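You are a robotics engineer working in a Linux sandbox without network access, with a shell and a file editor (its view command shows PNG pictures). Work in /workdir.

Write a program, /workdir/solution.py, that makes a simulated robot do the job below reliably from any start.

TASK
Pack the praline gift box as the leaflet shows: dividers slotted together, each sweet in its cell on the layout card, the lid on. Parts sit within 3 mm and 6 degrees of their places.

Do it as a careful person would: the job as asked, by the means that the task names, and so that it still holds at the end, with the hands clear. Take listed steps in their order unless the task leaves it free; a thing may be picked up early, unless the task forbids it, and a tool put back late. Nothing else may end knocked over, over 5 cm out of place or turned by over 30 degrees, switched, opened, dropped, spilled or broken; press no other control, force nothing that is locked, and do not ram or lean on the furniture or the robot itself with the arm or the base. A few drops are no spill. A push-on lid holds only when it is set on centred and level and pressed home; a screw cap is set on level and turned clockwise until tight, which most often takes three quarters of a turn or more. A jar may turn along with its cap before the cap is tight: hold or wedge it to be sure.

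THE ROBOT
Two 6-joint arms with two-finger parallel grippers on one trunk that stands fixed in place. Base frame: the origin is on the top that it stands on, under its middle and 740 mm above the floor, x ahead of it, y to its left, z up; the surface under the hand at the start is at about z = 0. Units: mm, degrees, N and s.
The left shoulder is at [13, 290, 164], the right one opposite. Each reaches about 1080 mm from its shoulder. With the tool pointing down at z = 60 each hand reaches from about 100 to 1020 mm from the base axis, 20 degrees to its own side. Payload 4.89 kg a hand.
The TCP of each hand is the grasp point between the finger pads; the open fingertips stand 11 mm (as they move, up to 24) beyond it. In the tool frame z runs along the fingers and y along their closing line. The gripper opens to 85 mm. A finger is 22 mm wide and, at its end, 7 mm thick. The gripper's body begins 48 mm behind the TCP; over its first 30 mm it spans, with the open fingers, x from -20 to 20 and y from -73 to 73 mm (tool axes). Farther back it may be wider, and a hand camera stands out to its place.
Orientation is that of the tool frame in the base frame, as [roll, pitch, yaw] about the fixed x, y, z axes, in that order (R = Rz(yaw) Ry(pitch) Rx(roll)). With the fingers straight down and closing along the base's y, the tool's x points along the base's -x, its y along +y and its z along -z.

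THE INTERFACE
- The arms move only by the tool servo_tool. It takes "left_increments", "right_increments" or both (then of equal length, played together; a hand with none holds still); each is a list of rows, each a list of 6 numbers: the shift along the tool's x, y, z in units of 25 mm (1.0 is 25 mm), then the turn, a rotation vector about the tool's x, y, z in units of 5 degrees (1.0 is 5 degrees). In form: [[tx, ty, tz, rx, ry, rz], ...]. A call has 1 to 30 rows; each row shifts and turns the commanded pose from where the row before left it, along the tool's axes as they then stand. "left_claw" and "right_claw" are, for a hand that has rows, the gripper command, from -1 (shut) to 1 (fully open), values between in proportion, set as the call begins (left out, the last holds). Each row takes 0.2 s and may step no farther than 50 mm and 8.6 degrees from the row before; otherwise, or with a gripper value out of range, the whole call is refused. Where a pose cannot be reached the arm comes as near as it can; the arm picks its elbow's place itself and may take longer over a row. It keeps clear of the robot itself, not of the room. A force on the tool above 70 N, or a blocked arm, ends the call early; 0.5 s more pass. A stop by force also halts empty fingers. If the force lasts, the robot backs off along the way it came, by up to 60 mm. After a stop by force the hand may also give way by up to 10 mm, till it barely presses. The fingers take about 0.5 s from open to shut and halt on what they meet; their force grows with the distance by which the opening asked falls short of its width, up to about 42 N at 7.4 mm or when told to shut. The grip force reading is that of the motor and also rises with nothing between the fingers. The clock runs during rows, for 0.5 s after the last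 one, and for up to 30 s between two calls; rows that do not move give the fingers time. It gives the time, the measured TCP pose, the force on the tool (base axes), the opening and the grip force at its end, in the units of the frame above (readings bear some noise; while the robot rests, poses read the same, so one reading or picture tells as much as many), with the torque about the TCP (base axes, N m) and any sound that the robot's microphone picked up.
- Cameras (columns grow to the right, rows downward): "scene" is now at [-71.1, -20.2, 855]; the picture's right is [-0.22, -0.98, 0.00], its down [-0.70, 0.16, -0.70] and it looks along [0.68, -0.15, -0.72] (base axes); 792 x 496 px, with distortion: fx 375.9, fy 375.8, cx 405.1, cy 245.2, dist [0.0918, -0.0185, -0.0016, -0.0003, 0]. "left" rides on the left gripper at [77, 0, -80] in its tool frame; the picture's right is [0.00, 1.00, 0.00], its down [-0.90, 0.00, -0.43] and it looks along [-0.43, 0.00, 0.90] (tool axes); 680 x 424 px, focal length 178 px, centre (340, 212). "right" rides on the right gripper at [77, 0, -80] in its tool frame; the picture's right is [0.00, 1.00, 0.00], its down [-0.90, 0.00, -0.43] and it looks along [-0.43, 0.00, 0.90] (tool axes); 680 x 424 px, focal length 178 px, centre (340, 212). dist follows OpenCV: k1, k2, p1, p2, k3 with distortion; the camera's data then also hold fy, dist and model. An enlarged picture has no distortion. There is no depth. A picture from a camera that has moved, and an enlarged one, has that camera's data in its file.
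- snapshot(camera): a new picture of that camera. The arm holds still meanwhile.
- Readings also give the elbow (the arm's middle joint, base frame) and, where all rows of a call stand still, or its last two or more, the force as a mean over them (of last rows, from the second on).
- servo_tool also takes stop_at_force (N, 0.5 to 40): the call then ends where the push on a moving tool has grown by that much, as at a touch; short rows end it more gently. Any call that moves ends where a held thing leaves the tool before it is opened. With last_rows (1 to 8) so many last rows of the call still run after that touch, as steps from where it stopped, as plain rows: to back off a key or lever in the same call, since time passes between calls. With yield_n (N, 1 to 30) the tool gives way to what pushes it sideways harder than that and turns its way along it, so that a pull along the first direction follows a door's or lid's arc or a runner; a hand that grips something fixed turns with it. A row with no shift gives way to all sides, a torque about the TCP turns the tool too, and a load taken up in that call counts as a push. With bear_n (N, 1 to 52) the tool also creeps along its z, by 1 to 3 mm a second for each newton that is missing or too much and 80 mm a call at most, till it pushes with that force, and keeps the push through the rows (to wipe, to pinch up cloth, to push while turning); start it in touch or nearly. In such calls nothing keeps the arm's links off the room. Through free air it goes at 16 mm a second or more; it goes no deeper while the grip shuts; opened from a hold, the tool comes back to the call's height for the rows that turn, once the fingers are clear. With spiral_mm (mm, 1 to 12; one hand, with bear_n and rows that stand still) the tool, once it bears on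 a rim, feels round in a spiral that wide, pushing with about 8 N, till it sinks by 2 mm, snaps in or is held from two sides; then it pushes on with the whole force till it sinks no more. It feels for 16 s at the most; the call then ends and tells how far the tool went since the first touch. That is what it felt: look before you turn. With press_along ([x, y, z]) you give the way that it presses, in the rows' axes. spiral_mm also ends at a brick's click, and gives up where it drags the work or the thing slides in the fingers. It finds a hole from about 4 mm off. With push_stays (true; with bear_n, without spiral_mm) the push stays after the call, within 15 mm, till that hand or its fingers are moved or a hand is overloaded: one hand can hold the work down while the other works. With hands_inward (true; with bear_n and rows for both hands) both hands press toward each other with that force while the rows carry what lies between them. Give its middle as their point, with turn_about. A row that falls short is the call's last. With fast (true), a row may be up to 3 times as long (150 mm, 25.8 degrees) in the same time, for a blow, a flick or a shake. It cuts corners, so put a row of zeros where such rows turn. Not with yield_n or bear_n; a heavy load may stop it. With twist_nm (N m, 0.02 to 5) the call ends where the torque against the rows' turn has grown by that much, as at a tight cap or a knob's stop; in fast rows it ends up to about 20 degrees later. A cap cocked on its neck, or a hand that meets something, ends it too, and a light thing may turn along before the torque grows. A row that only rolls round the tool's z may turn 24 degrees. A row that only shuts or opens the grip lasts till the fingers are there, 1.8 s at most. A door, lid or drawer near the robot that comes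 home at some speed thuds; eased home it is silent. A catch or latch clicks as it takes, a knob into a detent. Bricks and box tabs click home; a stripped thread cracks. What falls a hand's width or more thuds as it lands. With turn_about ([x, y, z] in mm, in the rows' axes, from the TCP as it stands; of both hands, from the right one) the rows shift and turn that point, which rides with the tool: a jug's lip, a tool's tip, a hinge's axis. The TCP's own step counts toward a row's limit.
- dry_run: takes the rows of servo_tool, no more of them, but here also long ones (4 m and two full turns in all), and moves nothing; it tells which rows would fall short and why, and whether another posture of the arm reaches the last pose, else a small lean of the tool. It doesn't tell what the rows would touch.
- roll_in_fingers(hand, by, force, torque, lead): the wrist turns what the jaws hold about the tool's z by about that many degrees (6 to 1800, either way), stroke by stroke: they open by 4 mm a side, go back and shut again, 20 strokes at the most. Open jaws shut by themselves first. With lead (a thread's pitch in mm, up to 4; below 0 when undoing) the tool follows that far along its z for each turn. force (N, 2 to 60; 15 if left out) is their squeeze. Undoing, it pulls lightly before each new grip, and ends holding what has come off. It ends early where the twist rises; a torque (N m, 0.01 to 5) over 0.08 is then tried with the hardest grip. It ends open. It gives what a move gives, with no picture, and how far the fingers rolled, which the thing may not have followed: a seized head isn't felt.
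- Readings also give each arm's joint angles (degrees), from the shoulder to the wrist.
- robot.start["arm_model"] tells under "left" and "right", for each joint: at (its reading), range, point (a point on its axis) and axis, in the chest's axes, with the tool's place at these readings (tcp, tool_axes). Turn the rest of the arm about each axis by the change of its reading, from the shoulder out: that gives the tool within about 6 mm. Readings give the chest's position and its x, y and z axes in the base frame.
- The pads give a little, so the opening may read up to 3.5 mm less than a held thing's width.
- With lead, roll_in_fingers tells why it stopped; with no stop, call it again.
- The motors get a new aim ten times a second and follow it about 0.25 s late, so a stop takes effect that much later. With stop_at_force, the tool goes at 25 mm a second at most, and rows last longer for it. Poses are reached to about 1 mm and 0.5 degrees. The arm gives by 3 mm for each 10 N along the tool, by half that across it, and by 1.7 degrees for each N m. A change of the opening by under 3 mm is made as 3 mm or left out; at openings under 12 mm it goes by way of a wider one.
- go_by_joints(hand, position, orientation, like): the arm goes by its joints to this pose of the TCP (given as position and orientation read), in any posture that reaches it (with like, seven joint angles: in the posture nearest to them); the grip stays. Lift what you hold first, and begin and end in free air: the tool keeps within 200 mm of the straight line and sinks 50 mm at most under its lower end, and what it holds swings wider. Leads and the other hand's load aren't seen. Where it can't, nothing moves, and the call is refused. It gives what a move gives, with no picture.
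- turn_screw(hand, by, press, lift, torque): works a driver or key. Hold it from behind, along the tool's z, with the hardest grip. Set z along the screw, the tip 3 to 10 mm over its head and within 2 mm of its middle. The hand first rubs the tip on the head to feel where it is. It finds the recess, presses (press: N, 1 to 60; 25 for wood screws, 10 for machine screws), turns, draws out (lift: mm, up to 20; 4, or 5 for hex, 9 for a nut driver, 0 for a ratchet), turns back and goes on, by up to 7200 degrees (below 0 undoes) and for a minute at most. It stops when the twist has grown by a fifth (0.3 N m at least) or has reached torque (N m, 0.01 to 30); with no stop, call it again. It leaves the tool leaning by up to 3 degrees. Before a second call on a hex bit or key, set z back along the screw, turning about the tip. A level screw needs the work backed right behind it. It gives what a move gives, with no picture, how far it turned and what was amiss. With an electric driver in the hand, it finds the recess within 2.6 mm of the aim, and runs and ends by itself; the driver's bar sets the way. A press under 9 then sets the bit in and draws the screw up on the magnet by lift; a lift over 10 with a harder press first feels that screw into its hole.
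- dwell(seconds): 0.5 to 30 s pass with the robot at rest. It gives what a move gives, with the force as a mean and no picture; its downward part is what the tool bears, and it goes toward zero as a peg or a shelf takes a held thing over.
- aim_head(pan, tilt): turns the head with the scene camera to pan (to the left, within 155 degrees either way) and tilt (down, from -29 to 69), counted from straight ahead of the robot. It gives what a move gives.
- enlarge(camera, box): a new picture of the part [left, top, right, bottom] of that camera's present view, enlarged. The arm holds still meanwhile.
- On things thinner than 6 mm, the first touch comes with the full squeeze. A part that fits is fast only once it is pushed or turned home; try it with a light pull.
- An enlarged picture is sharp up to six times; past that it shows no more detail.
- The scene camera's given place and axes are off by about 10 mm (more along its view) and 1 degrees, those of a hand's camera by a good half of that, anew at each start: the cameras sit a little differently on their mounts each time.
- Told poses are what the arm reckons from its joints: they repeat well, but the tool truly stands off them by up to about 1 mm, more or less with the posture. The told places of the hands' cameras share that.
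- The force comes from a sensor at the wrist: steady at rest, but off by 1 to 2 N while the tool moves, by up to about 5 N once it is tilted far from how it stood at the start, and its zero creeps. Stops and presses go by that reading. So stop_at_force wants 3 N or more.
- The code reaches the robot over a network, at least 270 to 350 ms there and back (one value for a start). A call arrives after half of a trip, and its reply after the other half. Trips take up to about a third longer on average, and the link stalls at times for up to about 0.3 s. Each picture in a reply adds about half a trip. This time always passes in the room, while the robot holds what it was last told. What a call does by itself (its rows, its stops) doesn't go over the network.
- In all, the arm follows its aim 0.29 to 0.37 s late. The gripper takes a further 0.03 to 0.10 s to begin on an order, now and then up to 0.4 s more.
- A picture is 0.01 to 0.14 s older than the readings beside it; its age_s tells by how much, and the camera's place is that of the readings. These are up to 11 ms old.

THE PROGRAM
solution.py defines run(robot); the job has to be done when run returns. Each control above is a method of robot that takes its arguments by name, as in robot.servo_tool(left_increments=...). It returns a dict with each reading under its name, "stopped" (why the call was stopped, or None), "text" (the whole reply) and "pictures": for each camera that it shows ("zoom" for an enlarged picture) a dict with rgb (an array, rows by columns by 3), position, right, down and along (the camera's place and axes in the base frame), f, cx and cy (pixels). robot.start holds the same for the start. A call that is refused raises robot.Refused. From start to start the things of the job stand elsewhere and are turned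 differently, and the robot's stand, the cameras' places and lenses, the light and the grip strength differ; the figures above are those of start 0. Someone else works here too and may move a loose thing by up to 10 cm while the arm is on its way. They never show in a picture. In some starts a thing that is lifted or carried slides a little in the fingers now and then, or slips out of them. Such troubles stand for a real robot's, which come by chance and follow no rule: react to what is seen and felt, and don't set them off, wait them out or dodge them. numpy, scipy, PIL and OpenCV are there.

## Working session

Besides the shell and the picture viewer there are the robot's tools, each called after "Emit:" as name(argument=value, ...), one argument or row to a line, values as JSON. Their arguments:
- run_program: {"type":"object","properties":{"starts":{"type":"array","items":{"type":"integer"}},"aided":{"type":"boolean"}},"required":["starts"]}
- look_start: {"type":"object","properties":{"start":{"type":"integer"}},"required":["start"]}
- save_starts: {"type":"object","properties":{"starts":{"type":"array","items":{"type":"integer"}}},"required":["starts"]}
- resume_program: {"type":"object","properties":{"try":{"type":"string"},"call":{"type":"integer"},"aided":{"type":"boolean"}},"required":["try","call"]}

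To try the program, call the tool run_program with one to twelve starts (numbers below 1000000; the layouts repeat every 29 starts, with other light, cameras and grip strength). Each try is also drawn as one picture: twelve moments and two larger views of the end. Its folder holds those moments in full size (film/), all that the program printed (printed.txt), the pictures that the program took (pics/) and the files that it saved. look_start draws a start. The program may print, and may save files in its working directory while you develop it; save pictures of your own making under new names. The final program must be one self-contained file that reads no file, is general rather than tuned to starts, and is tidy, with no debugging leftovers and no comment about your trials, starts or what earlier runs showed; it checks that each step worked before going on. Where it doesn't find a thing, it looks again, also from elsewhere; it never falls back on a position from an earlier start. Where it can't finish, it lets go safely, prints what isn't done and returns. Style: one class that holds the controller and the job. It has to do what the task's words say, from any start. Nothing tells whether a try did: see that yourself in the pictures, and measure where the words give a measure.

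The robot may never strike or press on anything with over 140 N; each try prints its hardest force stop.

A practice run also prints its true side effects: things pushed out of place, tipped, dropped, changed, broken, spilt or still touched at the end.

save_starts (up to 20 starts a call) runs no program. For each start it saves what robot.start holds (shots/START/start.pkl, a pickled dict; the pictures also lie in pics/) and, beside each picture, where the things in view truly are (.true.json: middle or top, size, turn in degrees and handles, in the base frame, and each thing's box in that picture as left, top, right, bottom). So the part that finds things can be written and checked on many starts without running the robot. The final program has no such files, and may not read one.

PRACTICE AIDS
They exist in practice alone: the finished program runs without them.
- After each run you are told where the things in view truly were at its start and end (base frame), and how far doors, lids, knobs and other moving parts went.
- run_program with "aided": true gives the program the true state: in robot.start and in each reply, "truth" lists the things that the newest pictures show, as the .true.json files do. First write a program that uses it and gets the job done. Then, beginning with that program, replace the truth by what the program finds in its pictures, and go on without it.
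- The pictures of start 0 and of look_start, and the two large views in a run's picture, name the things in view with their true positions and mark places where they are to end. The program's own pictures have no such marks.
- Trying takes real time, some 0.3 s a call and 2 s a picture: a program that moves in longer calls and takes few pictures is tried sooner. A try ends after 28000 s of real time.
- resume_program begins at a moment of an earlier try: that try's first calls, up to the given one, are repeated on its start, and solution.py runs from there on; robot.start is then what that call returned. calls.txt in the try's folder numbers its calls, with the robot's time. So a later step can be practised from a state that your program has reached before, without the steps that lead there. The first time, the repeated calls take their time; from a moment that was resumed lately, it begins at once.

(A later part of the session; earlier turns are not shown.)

```bash
cd /workdir && ls -la . src dev runs | head -120
```

```text
.:
total 56
drwxr-xr-x  8 agent agent  4096 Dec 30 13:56 .
drwxr-xr-x 22 root  root   4096 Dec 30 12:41 ..
drwxr-xr-x  2 agent agent  4096 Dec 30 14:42 dev
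drwxr-xr-x  2 agent agent  4096 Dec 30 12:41 pics
drwxr-xr-x 17 agent agent  4096 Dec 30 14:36 runs
drwxr-xr-x 31 agent agent  4096 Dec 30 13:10 shots
-rw-r--r--  1 agent agent 16879 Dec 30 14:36 solution.py
drwxr-xr-x  2 agent agent  4096 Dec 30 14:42 src
drwxr-xr-x  3 agent agent  4096 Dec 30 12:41 start0

dev:
total 26448
drwxr-xr-x 2 agent agent    4096 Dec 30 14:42 .
drwxr-xr-x 8 agent agent    4096 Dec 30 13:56 ..
-rw-r--r-- 1 agent agent 1542193 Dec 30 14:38 a.png
-rw-r--r-- 1 agent agent 6269208 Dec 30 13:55 b.png
-rw-r--r-- 1 agent agent     440 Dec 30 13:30 cal7.pkl
-rw-r--r-- 1 agent agent    1035 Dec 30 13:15 e1.py
-rw-r--r-- 1 agent agent    2454 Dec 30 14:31 e10.py
-rw-r--r-- 1 agent agent     950 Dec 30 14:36 e11.py
-rw-r--r-- 1 agent agent    2849 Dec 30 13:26 e2.py
-rw-r--r-- 1 agent agent     687 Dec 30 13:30 e3.py
-rw-r--r-- 1 agent agent     983 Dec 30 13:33 e4.py
-rw-r--r-- 1 agent agent    1938 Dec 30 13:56 e5.py
-rw-r--r-- 1 agent agent    1362 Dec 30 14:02 e6.py
-rw-r--r-- 1 agent agent    1861 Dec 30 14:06 e7.py
-rw-r--r-- 1 agent agent    2074 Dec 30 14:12 e8.py
-rw-r--r-- 1 agent agent    1673 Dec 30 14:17 e9.py
-rw-r--r-- 1 agent agent    2222 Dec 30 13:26 explib.py
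-rw-r--r-- 1 agent agent    1534 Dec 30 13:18 geo.py
-rw-r--r-- 1 agent agent    2861 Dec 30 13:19 kin.py
-rw-r--r-- 1 agent agent    1731 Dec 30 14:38 kin2.py
-rw-r--r-- 1 agent agent    1933 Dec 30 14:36 kinlib.py
-rw-r--r-- 1 agent agent    5154 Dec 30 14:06 lab.py
-rw-r--r-- 1 agent agent    1073 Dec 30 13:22 lidreach.py
-rw-r--r-- 1 agent agent    1285 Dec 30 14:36 lr2.py
-rw-r--r-- 1 agent agent    1247 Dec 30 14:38 lr3.py
-rw-r--r-- 1 agent agent 3568024 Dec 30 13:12 m0.png
-rw-r--r-- 1 agent agent 5048259 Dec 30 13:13 m12.png
-rw-r--r-- 1 agent agent 3623013 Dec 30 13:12 m18.png
-rw-r--r-- 1 agent agent 3104664 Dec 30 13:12 m24.png
-rw-r--r-- 1 agent agent 3751825 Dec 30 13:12 m6.png
-rw-r--r-- 1 agent agent     552 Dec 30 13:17 mont.py
-rw-r--r-- 1 agent agent    1816 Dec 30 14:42 p1.py
-rw-r--r-- 1 agent agent     522 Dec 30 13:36 plot.py
-rw-r--r-- 1 agent agent     651 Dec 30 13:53 rectv.py
-rw-r--r-- 1 agent agent     493 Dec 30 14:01 showlog.py
-rw-r--r-- 1 agent agent     522 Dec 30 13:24 t1.py
-rw-r--r-- 1 agent agent    1415 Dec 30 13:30 t2.py
-rw-r--r-- 1 agent agent     437 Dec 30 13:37 t3.py
-rw-r--r-- 1 agent agent    1049 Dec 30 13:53 t4.py
-rw-r--r-- 1 agent agent     479 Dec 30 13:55 t5.py
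-rw-r--r-- 1 agent agent    1659 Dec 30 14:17 t6.py
-rw-r--r-- 1 agent agent     842 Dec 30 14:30 t7.py
-rw-r--r-- 1 agent agent     355 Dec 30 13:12 truth.py
-rw-r--r-- 1 agent agent    8842 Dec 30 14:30 vis.py

runs:
total 68
drwxr-xr-x 17 agent agent 4096 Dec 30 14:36 .
drwxr-xr-x  8 agent agent 4096 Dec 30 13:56 ..
drwxr-xr-x  3 agent agent 4096 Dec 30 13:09 002_start1
drwxr-xr-x  4 agent agent 4096 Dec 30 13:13 004_start1
drwxr-xr-x  4 agent agent 4096 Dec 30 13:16 005_start1
drwxr-xr-x  4 agent agent 4096 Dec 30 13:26 006_start1
drwxr-xr-x  4 agent agent 4096 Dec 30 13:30 007_start1
drwxr-xr-x  4 agent agent 4096 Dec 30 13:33 008_start1
drwxr-xr-x  4 agent agent 4096 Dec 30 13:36 009_start1
drwxr-xr-x  3 agent agent 4096 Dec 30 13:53 010_start1
drwxr-xr-x  4 agent agent 4096 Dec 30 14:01 011_start1
drwxr-xr-x  4 agent agent 4096 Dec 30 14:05 012_start1
drwxr-xr-x  4 agent agent 4096 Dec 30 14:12 013_start1
drwxr-xr-x  4 agent agent 4096 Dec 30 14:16 014_start1
drwxr-xr-x  4 agent agent 4096 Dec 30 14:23 015_start1
drwxr-xr-x  4 agent agent 4096 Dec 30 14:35 016_start1
drwxr-xr-x  4 agent agent 4096 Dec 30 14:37 017_start9

src:
total 16
drwxr-xr-x 2 agent agent 4096 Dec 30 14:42 .
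drwxr-xr-x 8 agent agent 4096 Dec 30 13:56 ..
-rw-r--r-- 1 agent agent 6530 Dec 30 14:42 a_geom.py
```

```bash
cd /workdir && cat src/a_geom.py
```

```text
"""Packs the praline gift box: dividers, sweets and lid, by one arm and its hand camera.

Lengths are in mm, angles in degrees, forces in N. A pose is a 4 x 4 matrix in the base frame;
a thing's own frame lies in the middle of its foot, with x along its length.
"""
from itertools import product
from types import SimpleNamespace as Bag

import cv2
import numpy as np
from numpy.linalg import inv, norm
from scipy.optimize import linear_sum_assignment
from scipy.spatial import ConvexHull
from scipy.spatial.transform import Rotation

# ---------------------------------------------------------------- geometry

UP = np.array([0., 0., 1.])


def turn(vector):
    return Rotation.from_rotvec(vector, degrees=True).as_matrix()


def frame(position=(0, 0, 0), rotation=np.eye(3)):
    pose = np.eye(4)
    pose[:3, :3], pose[:3, 3] = rotation, position
    return pose


def flat(x, y, z, yaw=0):
    return frame((x, y, z), turn([0, 0, yaw]))


def raised(pose, height):
    return frame(height * UP) @ pose


def twist(six):
    """The pose made of a shift and a rotation vector."""
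    return frame(six[:3], turn(six[3:]))


def offset(start, end):
    """Shift and rotation vector that lead from one pose to another, in the first one's axes."""
    step = inv(start) @ end
    return np.r_[step[:3, 3], Rotation.from_matrix(step[:3, :3]).as_rotvec(degrees=True)]


def apply(pose, points):
    return np.asarray(points, float) @ pose[:3, :3].T + pose[:3, 3]


def unit(vectors):
    return vectors / np.maximum(norm(vectors, axis=-1, keepdims=True), 1e-9)


def dot(a, b):
    return (a * b).sum(-1)


def wrap(angle, period=360):
    return (angle + period / 2) % period - period / 2


def bearing(vector):
    return np.degrees(np.arctan2(vector[1], vector[0]))


def yaw_of(pose):
    return bearing(pose[:, 0])


def level(pose):
    return flat(*pose[:3, 3], yaw_of(pose))


# ---------------------------------------------------------------- the arm

SIDES = {'left': -1, 'right': 1}
UPPER_ARM, FOREARM, WRIST_OFFSET, WRIST_LINK, TOOL_LENGTH = 425, 392, 134, 100, 242
FINGERTIP = 23.8        # how far the nearly shut fingers reach beyond the TCP
PAD_HALF_WIDTH = 11
FULL_GAP = 85
POINT_DOWN = frame(rotation=np.diag([1., -1., -1.]))


def shoulder(hand):
    return np.array([60., -420. * SIDES[hand], 164.])


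def hold(x, y, z, yaw, tilt=0):
    """The tool pose with its fingertips over (x, y) and their lowest edge at the height z."""
    tips = flat(x, y, z + PAD_HALF_WIDTH * abs(np.sin(np.radians(tilt))), yaw)
    return tips @ POINT_DOWN @ frame(rotation=turn([0, tilt, 0])) @ frame((0, 0, -FINGERTIP))


def posture(hand, poses):
    """Joint centres, heading and wrist roll of the arm, elbow up, for an array of tool poses."""
    base, tool = shoulder(hand), poses[:, :3, 2]
    flange = poses[:, :3, 3] - TOOL_LENGTH * tool
    x, y = (flange - base)[:, :2].T
    radius = np.hypot(x, y)
    heading = np.arctan2(y, x) - SIDES[hand] * np.arcsin(np.minimum(WRIST_OFFSET / radius, 1))
    ahead = np.c_[np.cos(heading), np.sin(heading), 0 * heading]
    across = np.cross(UP, ahead)
    link = unit(np.cross(tool, across))
    wrist = flange - WRIST_LINK * link
    far, high = dot(wrist - base, ahead), wrist[:, 2] - base[2]
    span = np.hypot(far, high)
    bend = (UPPER_ARM ** 2 + span ** 2 - FOREARM ** 2) / (2 * UPPER_ARM * span)
    pitch = (np.arctan2(high, far) + np.arccos(bend.clip(-1, 1)))[:, None]
    back = -poses[:, :3, 0]
    roll = np.degrees(np.arctan2(dot(np.cross(link, back), tool), dot(link, back)))
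    slack = np.min([UPPER_ARM + FOREARM - 8 - span, radius - WRIST_OFFSET - 40,
                    3 * (170 - abs(roll))], axis=0)
    return Bag(base=base + 0 * wrist, elbow=base + UPPER_ARM * (np.cos(pitch) * ahead + np.sin(pitch) * UP),
               wrist=wrist, flange=flange, link=link, inward=SIDES[hand] * across,
               heading=np.degrees(heading), roll=roll, slack=slack)


def clearance(hand, poses, obstacles):
    """For each tool pose, the room that the arm keeps from its limits, the table and the obstacle points."""
    poses = np.array(poses)
    arm = posture(hand, poses)
    inward, forearm_end = arm.inward, arm.wrist - WRIST_OFFSET * arm.inward

    def tool(x, y, z):
        return poses[:, :3] @ np.array([x, y, z, 1.])

    capsules = [(arm.base + k * inward, arm.elbow + k * inward, 58, 58) for k in (85, 175)]
    capsules += [(arm.elbow + k * inward, forearm_end + k * inward, 56, 42) for k in (-15, 50)]
    capsules += [(forearm_end - 20 * inward, arm.wrist, 47, 47),
                 (arm.wrist - 20 * arm.link, arm.flange, 47, 47),
                 (tool(0, 0, -TOOL_LENGTH - 20), tool(0, 0, -105), 47, 42),
                 (tool(0, -52, -45), tool(0, 52, -45), 24, 24),
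                 (tool(30, 0, -100), tool(75, 0, -90), 24, 24)]
    room = arm.slack
    for start, end, first, last in capsules:
        room = np.min([room, start[:, 2] - first - 10, end[:, 2] - last - 10], axis=0)
        if len(obstacles):
            axis, away = (end - start)[:, None], obstacles - start[:, None]
            share = (dot(away, axis) / dot(axis, axis)).clip(0, 1)
            distance = norm(away - share[..., None] * axis, axis=2) - first - share * (last - first)
            room = np.minimum(room, distance.min(1))
    return room


def finger_room(pose, gap, obstacles):
    """The room that the fingers keep from the obstacle points."""
    x, y, z = apply(inv(pose), obstacles).T
    thickness = np.where(z > FINGERTIP - 7, 7, 13)
    outside = np.c_[abs(x) - PAD_HALF_WIDTH, abs(y) - gap / 2 - thickness, z - FINGERTIP]
    return norm(outside.clip(0), axis=1).min(initial=99)


def sweep(hand, start, end, pace):
    """Tool poses along the straight way, turning the way round that the wrist allows."""
    leans, yaws = [], []
    for pose in (start, end):
        lean = unit(np.cross(-UP, pose[:3, 2])) * np.degrees(np.arccos(min(-pose[2, 2], 1)))
        leans.append(lean)
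        yaws.append(yaw_of(turn(-lean) @ pose[:3, :3]))
    arm = posture(hand, np.array([start, end]))
    rough = wrap(arm.heading[1] - arm.heading[0]) - (arm.roll[1] - arm.roll[0])
    spin, tip = rough + wrap(yaws[1] - yaws[0] - rough), leans[1] - leans[0]
    shift = end[:3, 3] - start[:3, 3]
    count = int(np.ceil(max(norm(shift) / pace, (abs(spin) + norm(tip)) / 8, 1) - 1e-6))
    return [frame(start[:3, 3] + k * shift, turn(leans[0] + k * tip)) @ flat(0, 0, 0, yaws[0] + k * spin) @ POINT_DOWN
            for k in np.arange(1, count + 1) / count]
```

```bash
cd /workdir && cat dev/vis.py dev/lab.py
```

```text
import numpy as np, cv2
from types import SimpleNamespace as Bag
from scipy.spatial import ConvexHull
from scipy.spatial.transform import Rotation
np.set_printoptions(precision=2, suppress=True, linewidth=200)
UP=np.array([0.,0.,1.])
def turn(v): return Rotation.from_rotvec(v,degrees=True).as_matrix()
def frame(p=(0,0,0),R=None):
    T=np.eye(4); T[:3,3]=p
    if R is not None: T[:3,:3]=R
    return T
def flat(x,y,z,yaw): return frame((x,y,z),turn([0,0,yaw]))
def twist(d): return frame(d[:3],turn(d[3:]))
def apply(T,P): return np.asarray(P,float)@T[:3,:3].T+T[:3,3]
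def yaw_of(T): return np.degrees(np.arctan2(T[1,0],T[0,0]))
inv=np.linalg.inv
def unit(v): return v/np.maximum(np.linalg.norm(v,axis=-1,keepdims=True),1e-9)
def solid(points,colour):
    hull=ConvexHull(points); P=hull.points
    planes,which=np.unique(hull.equations.round(5),axis=0,return_inverse=True)
    edges,sides=[],[]
    for i,(tri,near) in enumerate(zip(hull.simplices,hull.neighbors)):
        for k,j in enumerate(near):
            if i<j and planes[which[i],:3]@planes[which[j],:3]<0.9999:
                edges.append(P[np.delete(tri,k)]); sides.append((which[i],which[j]))
    return Bag(points=P,planes=planes,edges=np.array(edges),sides=np.array(sides),colour=colour)
def block(xs,ys,zs,colour): return solid([(x,y,z) for x in xs for y in ys for z in zs],colour)
def lathe(profile,colour,n=24):
    a=np.arange(n)*2*np.pi/n
    return solid(np.vstack([np.c_[r*np.cos(a),r*np.sin(a),np.full(n,z)] for r,z in profile]),colour)
def tones(rgb):
    rgb=np.asarray(rgb,np.float32); s=rgb.mean(-1)+0.06
    return np.stack([s-0.06,0.6*(rgb[...,0]-rgb[...,1])/s,0.6*((rgb[...,0]+rgb[...,1])/2-rgb[...,2])/s],-1)
def make_view(p,mount=np.eye(4),white=None):
    told=frame(p['position'],Rotation.from_matrix(np.c_[p['right'],p['down'],p['along']]).as_matrix())
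    rgb=p['rgb'].astype(np.float32)
    if white is None: white=np.percentile(rgb.mean(-1),85)
    return Bag(rgb=p['rgb'],told=told,T=told@mount,f=np.array([p['f'],p.get('fy',p['f'])]),c=np.array([p['cx'],p['cy']])-.5,dist=p.get('dist'),
               tone=tones(cv2.GaussianBlur(rgb,(0,0),0.7)/white))
def project(view,P,T=None):
    q=apply(inv(view.T if T is None else T),P); xy=q[...,:2]/np.maximum(q[...,2:],1e-3)
    if view.dist is not None:
        k1,k2,p1,p2,k3=view.dist; x,y=xy[...,0],xy[...,1]; r=np.minimum(x*x+y*y,3); g=1+r*(k1+r*(k2+r*k3))
        xy=np.stack([x*g+2*p1*x*y+p2*(r+2*x*x),y*g+p1*(r+2*y*y)+2*p2*x*y],-1)
    return xy*view.f+view.c
def sample(img,uv):
    uv=np.asarray(uv,np.float32); m=uv.reshape(-1,uv.shape[-2],2)
    return cv2.remap(img,m,None,cv2.INTER_LINEAR,borderMode=cv2.BORDER_REPLICATE).reshape(uv.shape[:-1]+img.shape[2:])
def inside(view,uv,m=2):
    h,w=view.rgb.shape[:2]
    return (uv[...,0]>m)&(uv[...,0]<w-1-m)&(uv[...,1]>m)&(uv[...,1]<h-1-m)
def cast(eye,rays,bodies,ground):
    """Depth and shaded colour that each ray meets."""
    depth=np.full(len(rays),np.inf); colour=np.tile(np.array(ground,float),(len(rays),1))
    for parts,T in bodies:
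        o,d=apply(inv(T),eye),rays@T[:3,:3]
        for part in parts:
            rate=d@part.planes[:,:3].T; rate[np.abs(rate)<1e-9]=1e-9
            t=-(part.planes[:,:3]@o+part.planes[:,3])/rate
            enter=np.where(rate<0,t,-np.inf); face=enter.argmax(1); near=enter.max(1)
            hit=(near<np.where(rate>0,t,np.inf).min(1))&(near>0)&(near<depth)
            depth[hit]=near[hit]
            colour[hit]=np.nan if part.colour is None else np.outer(0.62+0.38*(part.planes[face[hit],:3]@T[2,:3]),part.colour)
    return depth,colour
def contour(view,parts,T,others,ground,spacing=2.):
    eye=view.T[:3,3]; o=apply(inv(T),eye); pts,dirs=[],[]
    for part in parts:
        front=(part.planes[:,:3]@o+part.planes[:,3]>0)[part.sides]
        n=part.planes[part.sides,:3]; sharp=(n[:,0]*n[:,1]).sum(1)<0.75
        for a,b in part.edges[(front[:,0]!=front[:,1])|(front.all(1)&sharp)]:
            L=np.linalg.norm(b-a); k=int(np.clip(round(L/spacing),1,40))
            pts.append(a+(np.arange(k)[:,None]+.5)/k*(b-a)); dirs.append(np.tile((b-a)/L,(k,1)))
    pts,dirs=np.vstack(pts),np.vstack(dirs); P,D=apply(T,pts),dirs@T[:3,:3].T
    side=unit(np.cross(P-eye,D))*0.25; bodies=[(parts,T)]+list(others)
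    (d1,c1),(d2,c2)=(cast(eye,P+s*side-eye,bodies,ground) for s in(1,-1))
    uv=project(view,P); along=project(view,P+0.1*D)-uv; length=np.linalg.norm(along,axis=1)
    normal=unit(along[:,::-1]*[1,-1]); across=((project(view,P+side)-uv)*normal).sum(1)
    normal*=np.sign(across)[:,None]
    contrast=tones(c1)-tones(c2)
    far=np.linalg.norm(P-eye,axis=1)
    keep=inside(view,uv)&((1-np.maximum(d1,d2))*far<1.0)&(np.linalg.norm(contrast,axis=1)>0.08)&(length>0.1*np.abs(across))
    return Bag(view=view,pts=pts[keep],uv=uv[keep],normal=normal[keep],contrast=unit(contrast[keep]),px=np.abs(across[keep])/0.25)
def responses(c,reach,steps):
    off=np.linspace(-reach,reach,steps)[None]*c.px[:,None]
    gap=np.maximum(0.8,(off[:,1]-off[:,0]))[:,None,None]
    at=c.uv[:,None]+off[...,None]*c.normal[:,None]; n=c.normal[:,None]; t=n[...,::-1]*[1,-1]*np.minimum(0.5*c.px,2.5)[:,None,None]
    g=sum(sample(c.view.tone,at+k*t+gap*n)-sample(c.view.tone,at+k*t-gap*n) for k in(-1,0,1))/3
    return off,(g*c.contrast[:,None]).sum(-1)*inside(c.view,at)
def slopes(c,T,moves):
    base=project(c.view,apply(T,c.pts))
    return np.stack([((project(c.view,apply(T@twist(0.01*m),c.pts))-base)*c.normal).sum(1)/0.01/c.px for m in moves],1)
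def vote(c,T,moves,spans,grain):
    J=slopes(c,T,moves); step=grain/np.maximum(np.percentile(np.abs(J),90,axis=0),0.05)
    axes=[np.linspace(-s,s,2*int(np.ceil(s/k))+1) for s,k in zip(spans,step)]
    grid=np.stack(np.meshgrid(*axes),-1).reshape(-1,len(axes)).astype(np.float32)
    reach=(np.abs(J)@spans).max()+grain; steps=2*int(reach/grain*2)+1
    off,g=responses(c,reach,steps); g=cv2.dilate(np.tanh(g/0.12).astype(np.float32),np.ones((1,2)))
    score=np.zeros(len(grid),np.float32); k=(steps-1)/2/reach
    for j,row in zip(J.astype(np.float32)*k,g): score+=row[(grid@j+(steps+1)/2).astype(np.int32).clip(0,steps-1)]
    return T@twist(grid[score.argmax()]@moves),score.max()/len(g)
def matches(c,reach):
    off,g=responses(c,reach+0.3,41); rows=np.arange(len(g))
    peak=np.zeros_like(g); peak[:,1:-1]=g[:,1:-1]*((g[:,1:-1]>=g[:,:-2])&(g[:,1:-1]>g[:,2:]))
    k=(peak*np.exp(-0.5*(off/c.px[:,None]/reach)**2)).argmax(1).clip(1,39)
    a,b,d=g[rows,k-1],g[rows,k],g[rows,k+1]
    sub=np.clip((a-d)/np.minimum(2*(a-2*b+d),-1e-6),-.5,.5)
    c.found=c.uv+(off[rows,k]+sub*(off[:,1]-off[:,0]))[:,None]*c.normal
    c.weight=np.clip((peak[rows,k]-0.015)/0.06,0,1)
    return c
def miss(c,T,cam=None): return ((project(c.view,apply(T,c.pts),cam)-c.found)*c.normal).sum(1)/c.px
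def solve(res,weight,n,scale,prior,rounds=4):
    x=np.zeros(n)
    for _ in range(rounds):
        r=res(x); J=np.stack([(res(x+0.01*e)-r)/0.01 for e in np.eye(n)],1)
        w=weight/(1+(r/scale)**2)**2
        x-=np.linalg.solve(J.T@(J*w[:,None])+np.diag(prior),J.T@(w*r)+prior*x)
    return x
AX=np.eye(6)
def fit(views,parts,T,dof,spans=None,others=(),ground=(.8,.72,.52),grain=0.8):
    moves=AX[list(dof)]
    if spans is not None:
        T,s=vote(contour(views[0],parts,T,others,ground,4.),T,moves[:len(spans)],np.array(spans,float),grain)
    for reach in (1.2,0.8,0.5):
        cs=[matches(contour(v,parts,T,others,ground),reach) for v in views]
        w=np.concatenate([c.weight for c in cs])
        res=lambda x:np.concatenate([miss(c,T@twist(x@moves)) for c in cs])
        x=solve(res,w,len(moves),reach*0.7,np.full(len(moves),0.01)); r=res(x); T=T@twist(x@moves)
    return Bag(T=T,support=np.mean((w>0.3)*(np.abs(r)<0.4)),rms=np.sqrt(np.average(np.minimum(r,0.4)**2,weights=w)),cs=cs)
def draw(c,T=None,img=None,z=1):
    img=cv2.resize(c.view.rgb,None,fx=z,fy=z,interpolation=cv2.INTER_CUBIC) if img is None else img
    uv=c.uv if T is None else project(c.view,apply(T,c.pts))
    ok=(np.abs(miss(c,T))<0.4)&(c.weight>.3) if T is not None else np.ones(len(uv),bool)
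    for p,o in zip((uv+.5)*z-.5,ok): cv2.circle(img,tuple((p*16).round().astype(int)),12,(0,255,0) if o else (255,0,0),-1,cv2.LINE_AA,4)
    return img
CREAM,WINE,GOLD,ORANGE,TAN=(1,.98,.9),(.36,.2,.28),(.85,.66,.28),(.8,.42,.22),(.85,.76,.56)
def box_parts(a=62,b=59,w=3,top=18,fl=3,pa=69,pb=66,gt=17,gu=3.5,gg=1.4,gw=3,v1=18,v2=-24):
    P=[block((-pa,pa),(-pb,pb),(0,fl),WINE),block((-a,a),(-b,b),(0,fl+.1),CREAM)]
    for s in(-1,1):
        P+=[block((-a-w,a+w),(s*b,s*(b+w)),(fl,top),CREAM),block((s*a,s*(a+w)),(-b,b),(fl,top),CREAM)]
        P+=[block((s*a,s*(a-gu)),(v+k*gg,v+k*(gg+gw)),(fl,gt),GOLD) for v in(v1,v2) for k in(-1,1)]
    return P
def mat_parts(a=112,b=100,w=10):
    return [block((-a,a),(-b,b),(0,2),ORANGE),block((w-a,a-w),(w-b,b-w),(0,2.01),TAN)]
import pickle
def down(yaw,lean=(0,0,0)): return turn(lean)@turn([0,0,yaw])@np.diag([1.,-1,-1])
def rotvec(R): return Rotation.from_matrix(R[:3,:3]).as_rotvec(degrees=True)
def boxm():
    P=box_parts(gu=4); P[1].edges=P[1].edges[:0]; P[1].sides=P[1].sides[:0]
    for p in P[2:]:
        k=p.edges[:,:,2].max(1)>4; p.edges=p.edges[k]; p.sides=p.sides[k]
    return P
def prism(xz,th,colour): return solid([(x,y,z) for x,z in xz for y in(-th,th)],colour)
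def divm(long):
    if long: L,n=61.5,(-21,21)
    else: L,n=45,(-37.5,4.5)
    P=[]
    cuts=[-L,*n,L]
    f=(lambda z:z) if long else (lambda z:20-z)
    for a,b in zip(cuts,cuts[1:]):
        ia,ib=(a>-L),(b<L)
        P.append(prism([(a+1.35*ia,f(10)),(a+1.35*ia,f(17)),(a+2.75*ia,f(20)),(b-2.75*ib,f(20)),(b-1.35*ib,f(17)),(b-1.35*ib,f(10))],1,GOLD))
    P.append(block((-L,L),(-1,1),(f(0),f(10)),GOLD))
    return P
SLATE=(.2,.23,.27)
FLIP=frame(R=np.diag([1.,-1,-1]))
class Lab:
    def __init__(s,robot,hand):
        s.r=robot; s.h=hand; s.last=robot.start; s.aim=s.pose(); s.log=[]; s.mount=np.eye(4); s.truth={}
        s.note(robot.start); s.gap=85
    def note(s,r):
        for t in r.get('truth',[]):
            s.truth.setdefault(t['name'],[])
        for n in set(t['name'] for t in r.get('truth',[])): s.truth[n]=[t for t in r['truth'] if t['name']==n]
    def tru(s,name,k=0):
        t=sorted(s.truth[name],key=lambda t:t['centre'])[k]; return flat(*t['centre'][:2],t['foot_top_z'][0],t['yaw'])
    def pose(s): return frame(s.last[s.h+'_position'],Rotation.from_euler('xyz',s.last[s.h+'_orientation'],degrees=True).as_matrix())
    def go(s,T,pace=40,gap=None,extra=0,**kw):
        A=s.aim; d=T[:3,3]-A[:3,3]; rv=rotvec(inv(A)@T)
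        n=max(1,int(np.ceil(max(np.linalg.norm(d)/pace,np.linalg.norm(rv)/8)-1e-6)))
        rows=[list(map(float,np.r_[(A[:3,:3]@turn(rv*k/n)).T@d/n/25,rv/n/5])) for k in range(n)]+[[0.]*6]*extra
        if gap is not None: kw[s.h+'_claw']=float(np.clip(gap/42.5-1,-1,1))
        s.aim=T
        while rows:
            s.last=s.r.servo_tool(**{s.h+'_increments':rows[:30]},**kw); rows=rows[30:]
            if s.last['stopped']:
                if 'as much as was asked' not in s.last['stopped']: print('STOP',s.last['stopped'],s.last[s.h+'_finger_gap'])
                P=s.pose(); k=(P[:3,3]-A[:3,3])@d/max(d@d,1e-6); s.aim=frame(A[:3,3]+k*d,A[:3,:3]@turn(rv*k)); break
        if np.linalg.norm(s.pose()[:3,3]-s.aim[:3,3])>4: print('OFF',s.pose()[:3,3]-s.aim[:3,3],s.last['text'][:150]); s.aim=s.pose()
        return s.last['stopped']
    def up(s,dz,**kw): return s.go(frame((0,0,dz))@s.aim,**kw)
    def grip(s,gap): s.go(s.aim,gap=gap,extra=2); return s.last[s.h+'_finger_gap'],s.last[s.h+'_grip_force']
    def F(s): return np.array(s.last[s.h+'_force'])
    def look(s,P=None,size=200,tag=''):
        if P is None: r=s.r.snapshot(camera=s.h); p=r['pictures'][s.h]
        else:
            q=apply(inv(s.pose()),P)-[77,0,-80]; a=q@[-.429,0,.903]
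            u,v=340+178*q[1]/a,212+178*(q@[-.903,0,-.429])/a; w=min(340,max(57,178*size/a/2)); hh=w*424/680
            u=np.clip(u,w,680-w); v=np.clip(v,hh,424-hh)
            r=s.r.enlarge(camera=s.h,box=[int(max(0,u-w)),int(max(0,v-hh)),int(min(680,u+w)),int(min(424,v+hh))]); p=r['pictures']['zoom']
        s.note(r)
        s.log.append(dict(tag=tag,pic=p,pose=s.pose(),mount=s.mount,gap=s.last[s.h+'_finger_gap'],truth=r.get('truth')))
        return make_view(p,s.mount)
    def save(s): pickle.dump(s.log,open('log.pkl','wb'))
    def calibrate(s,T,yaws):
        B=boxm(); V=[]
        for yaw,z,back,tilt in yaws:
            R=down(yaw_of(T)+yaw); s.go(frame(T[:3,3]+[0,0,z]-R[:,0]*back,R@turn([0,tilt,0])))
            V.append(s.look(T[:3,3]+[0,0,15],260,'cal'))
        for _ in range(2):
            cs=[]
            for v in V:
                v.T=v.told@s.mount
                f=fit([v],B,T,(0,1,2,5),(12,12,10,2)); f=fit([v],B,f.T,range(6)); cs+=f.cs
            w=np.concatenate([c.weight for c in cs])
            def res(x): return np.concatenate([miss(c,T@twist(x[6:]),c.view.told@s.mount@twist(x[:6])) for c in cs])
            x=np.zeros(12)
            for k in (20,2,.4): x+=solve(lambda y:res(x+y),w,12,k,np.full(12,.01))
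            T,s.mount=T@twist(x[6:]),s.mount@twist(x[:6])
        print('box',T[:3,3],rotvec(T),'mount',s.mount[:3,3],rotvec(s.mount))
        return flat(*T[:3,3],yaw_of(T))
    def settle(s,G,tol=(.25,.15,.6,9,9,.12),tries=40,quiet=False):
        rng=np.random.default_rng(len(s.log))
        s.go(G,pace=10)
        for k in range(tries):
            E=inv(G)@s.pose(); e=np.r_[E[:3,3],rotvec(E)]
            if (np.abs(e)<tol).all(): break
            A=s.aim@twist(-0.4*e); R=[]
            for T in [A@twist(np.r_[rng.uniform(-5,5,2),-5,rng.uniform(-2,2,3)])]*2+[A]:
                E=inv(s.aim)@T; R.append(list(map(float,np.r_[E[:3,3]/25,rotvec(E)/5]))); s.aim=T
            s.last=s.r.servo_tool(**{s.h+'_increments':R})
        E=inv(G)@s.pose()
        if not quiet: print('  settle',k,np.r_[E[:3,3],rotvec(E)])
        return k
def show(T): return f'{T[:3,3]} {Rotation.from_matrix(T[:3,:3]).as_euler("xyz",degrees=True)}'
```

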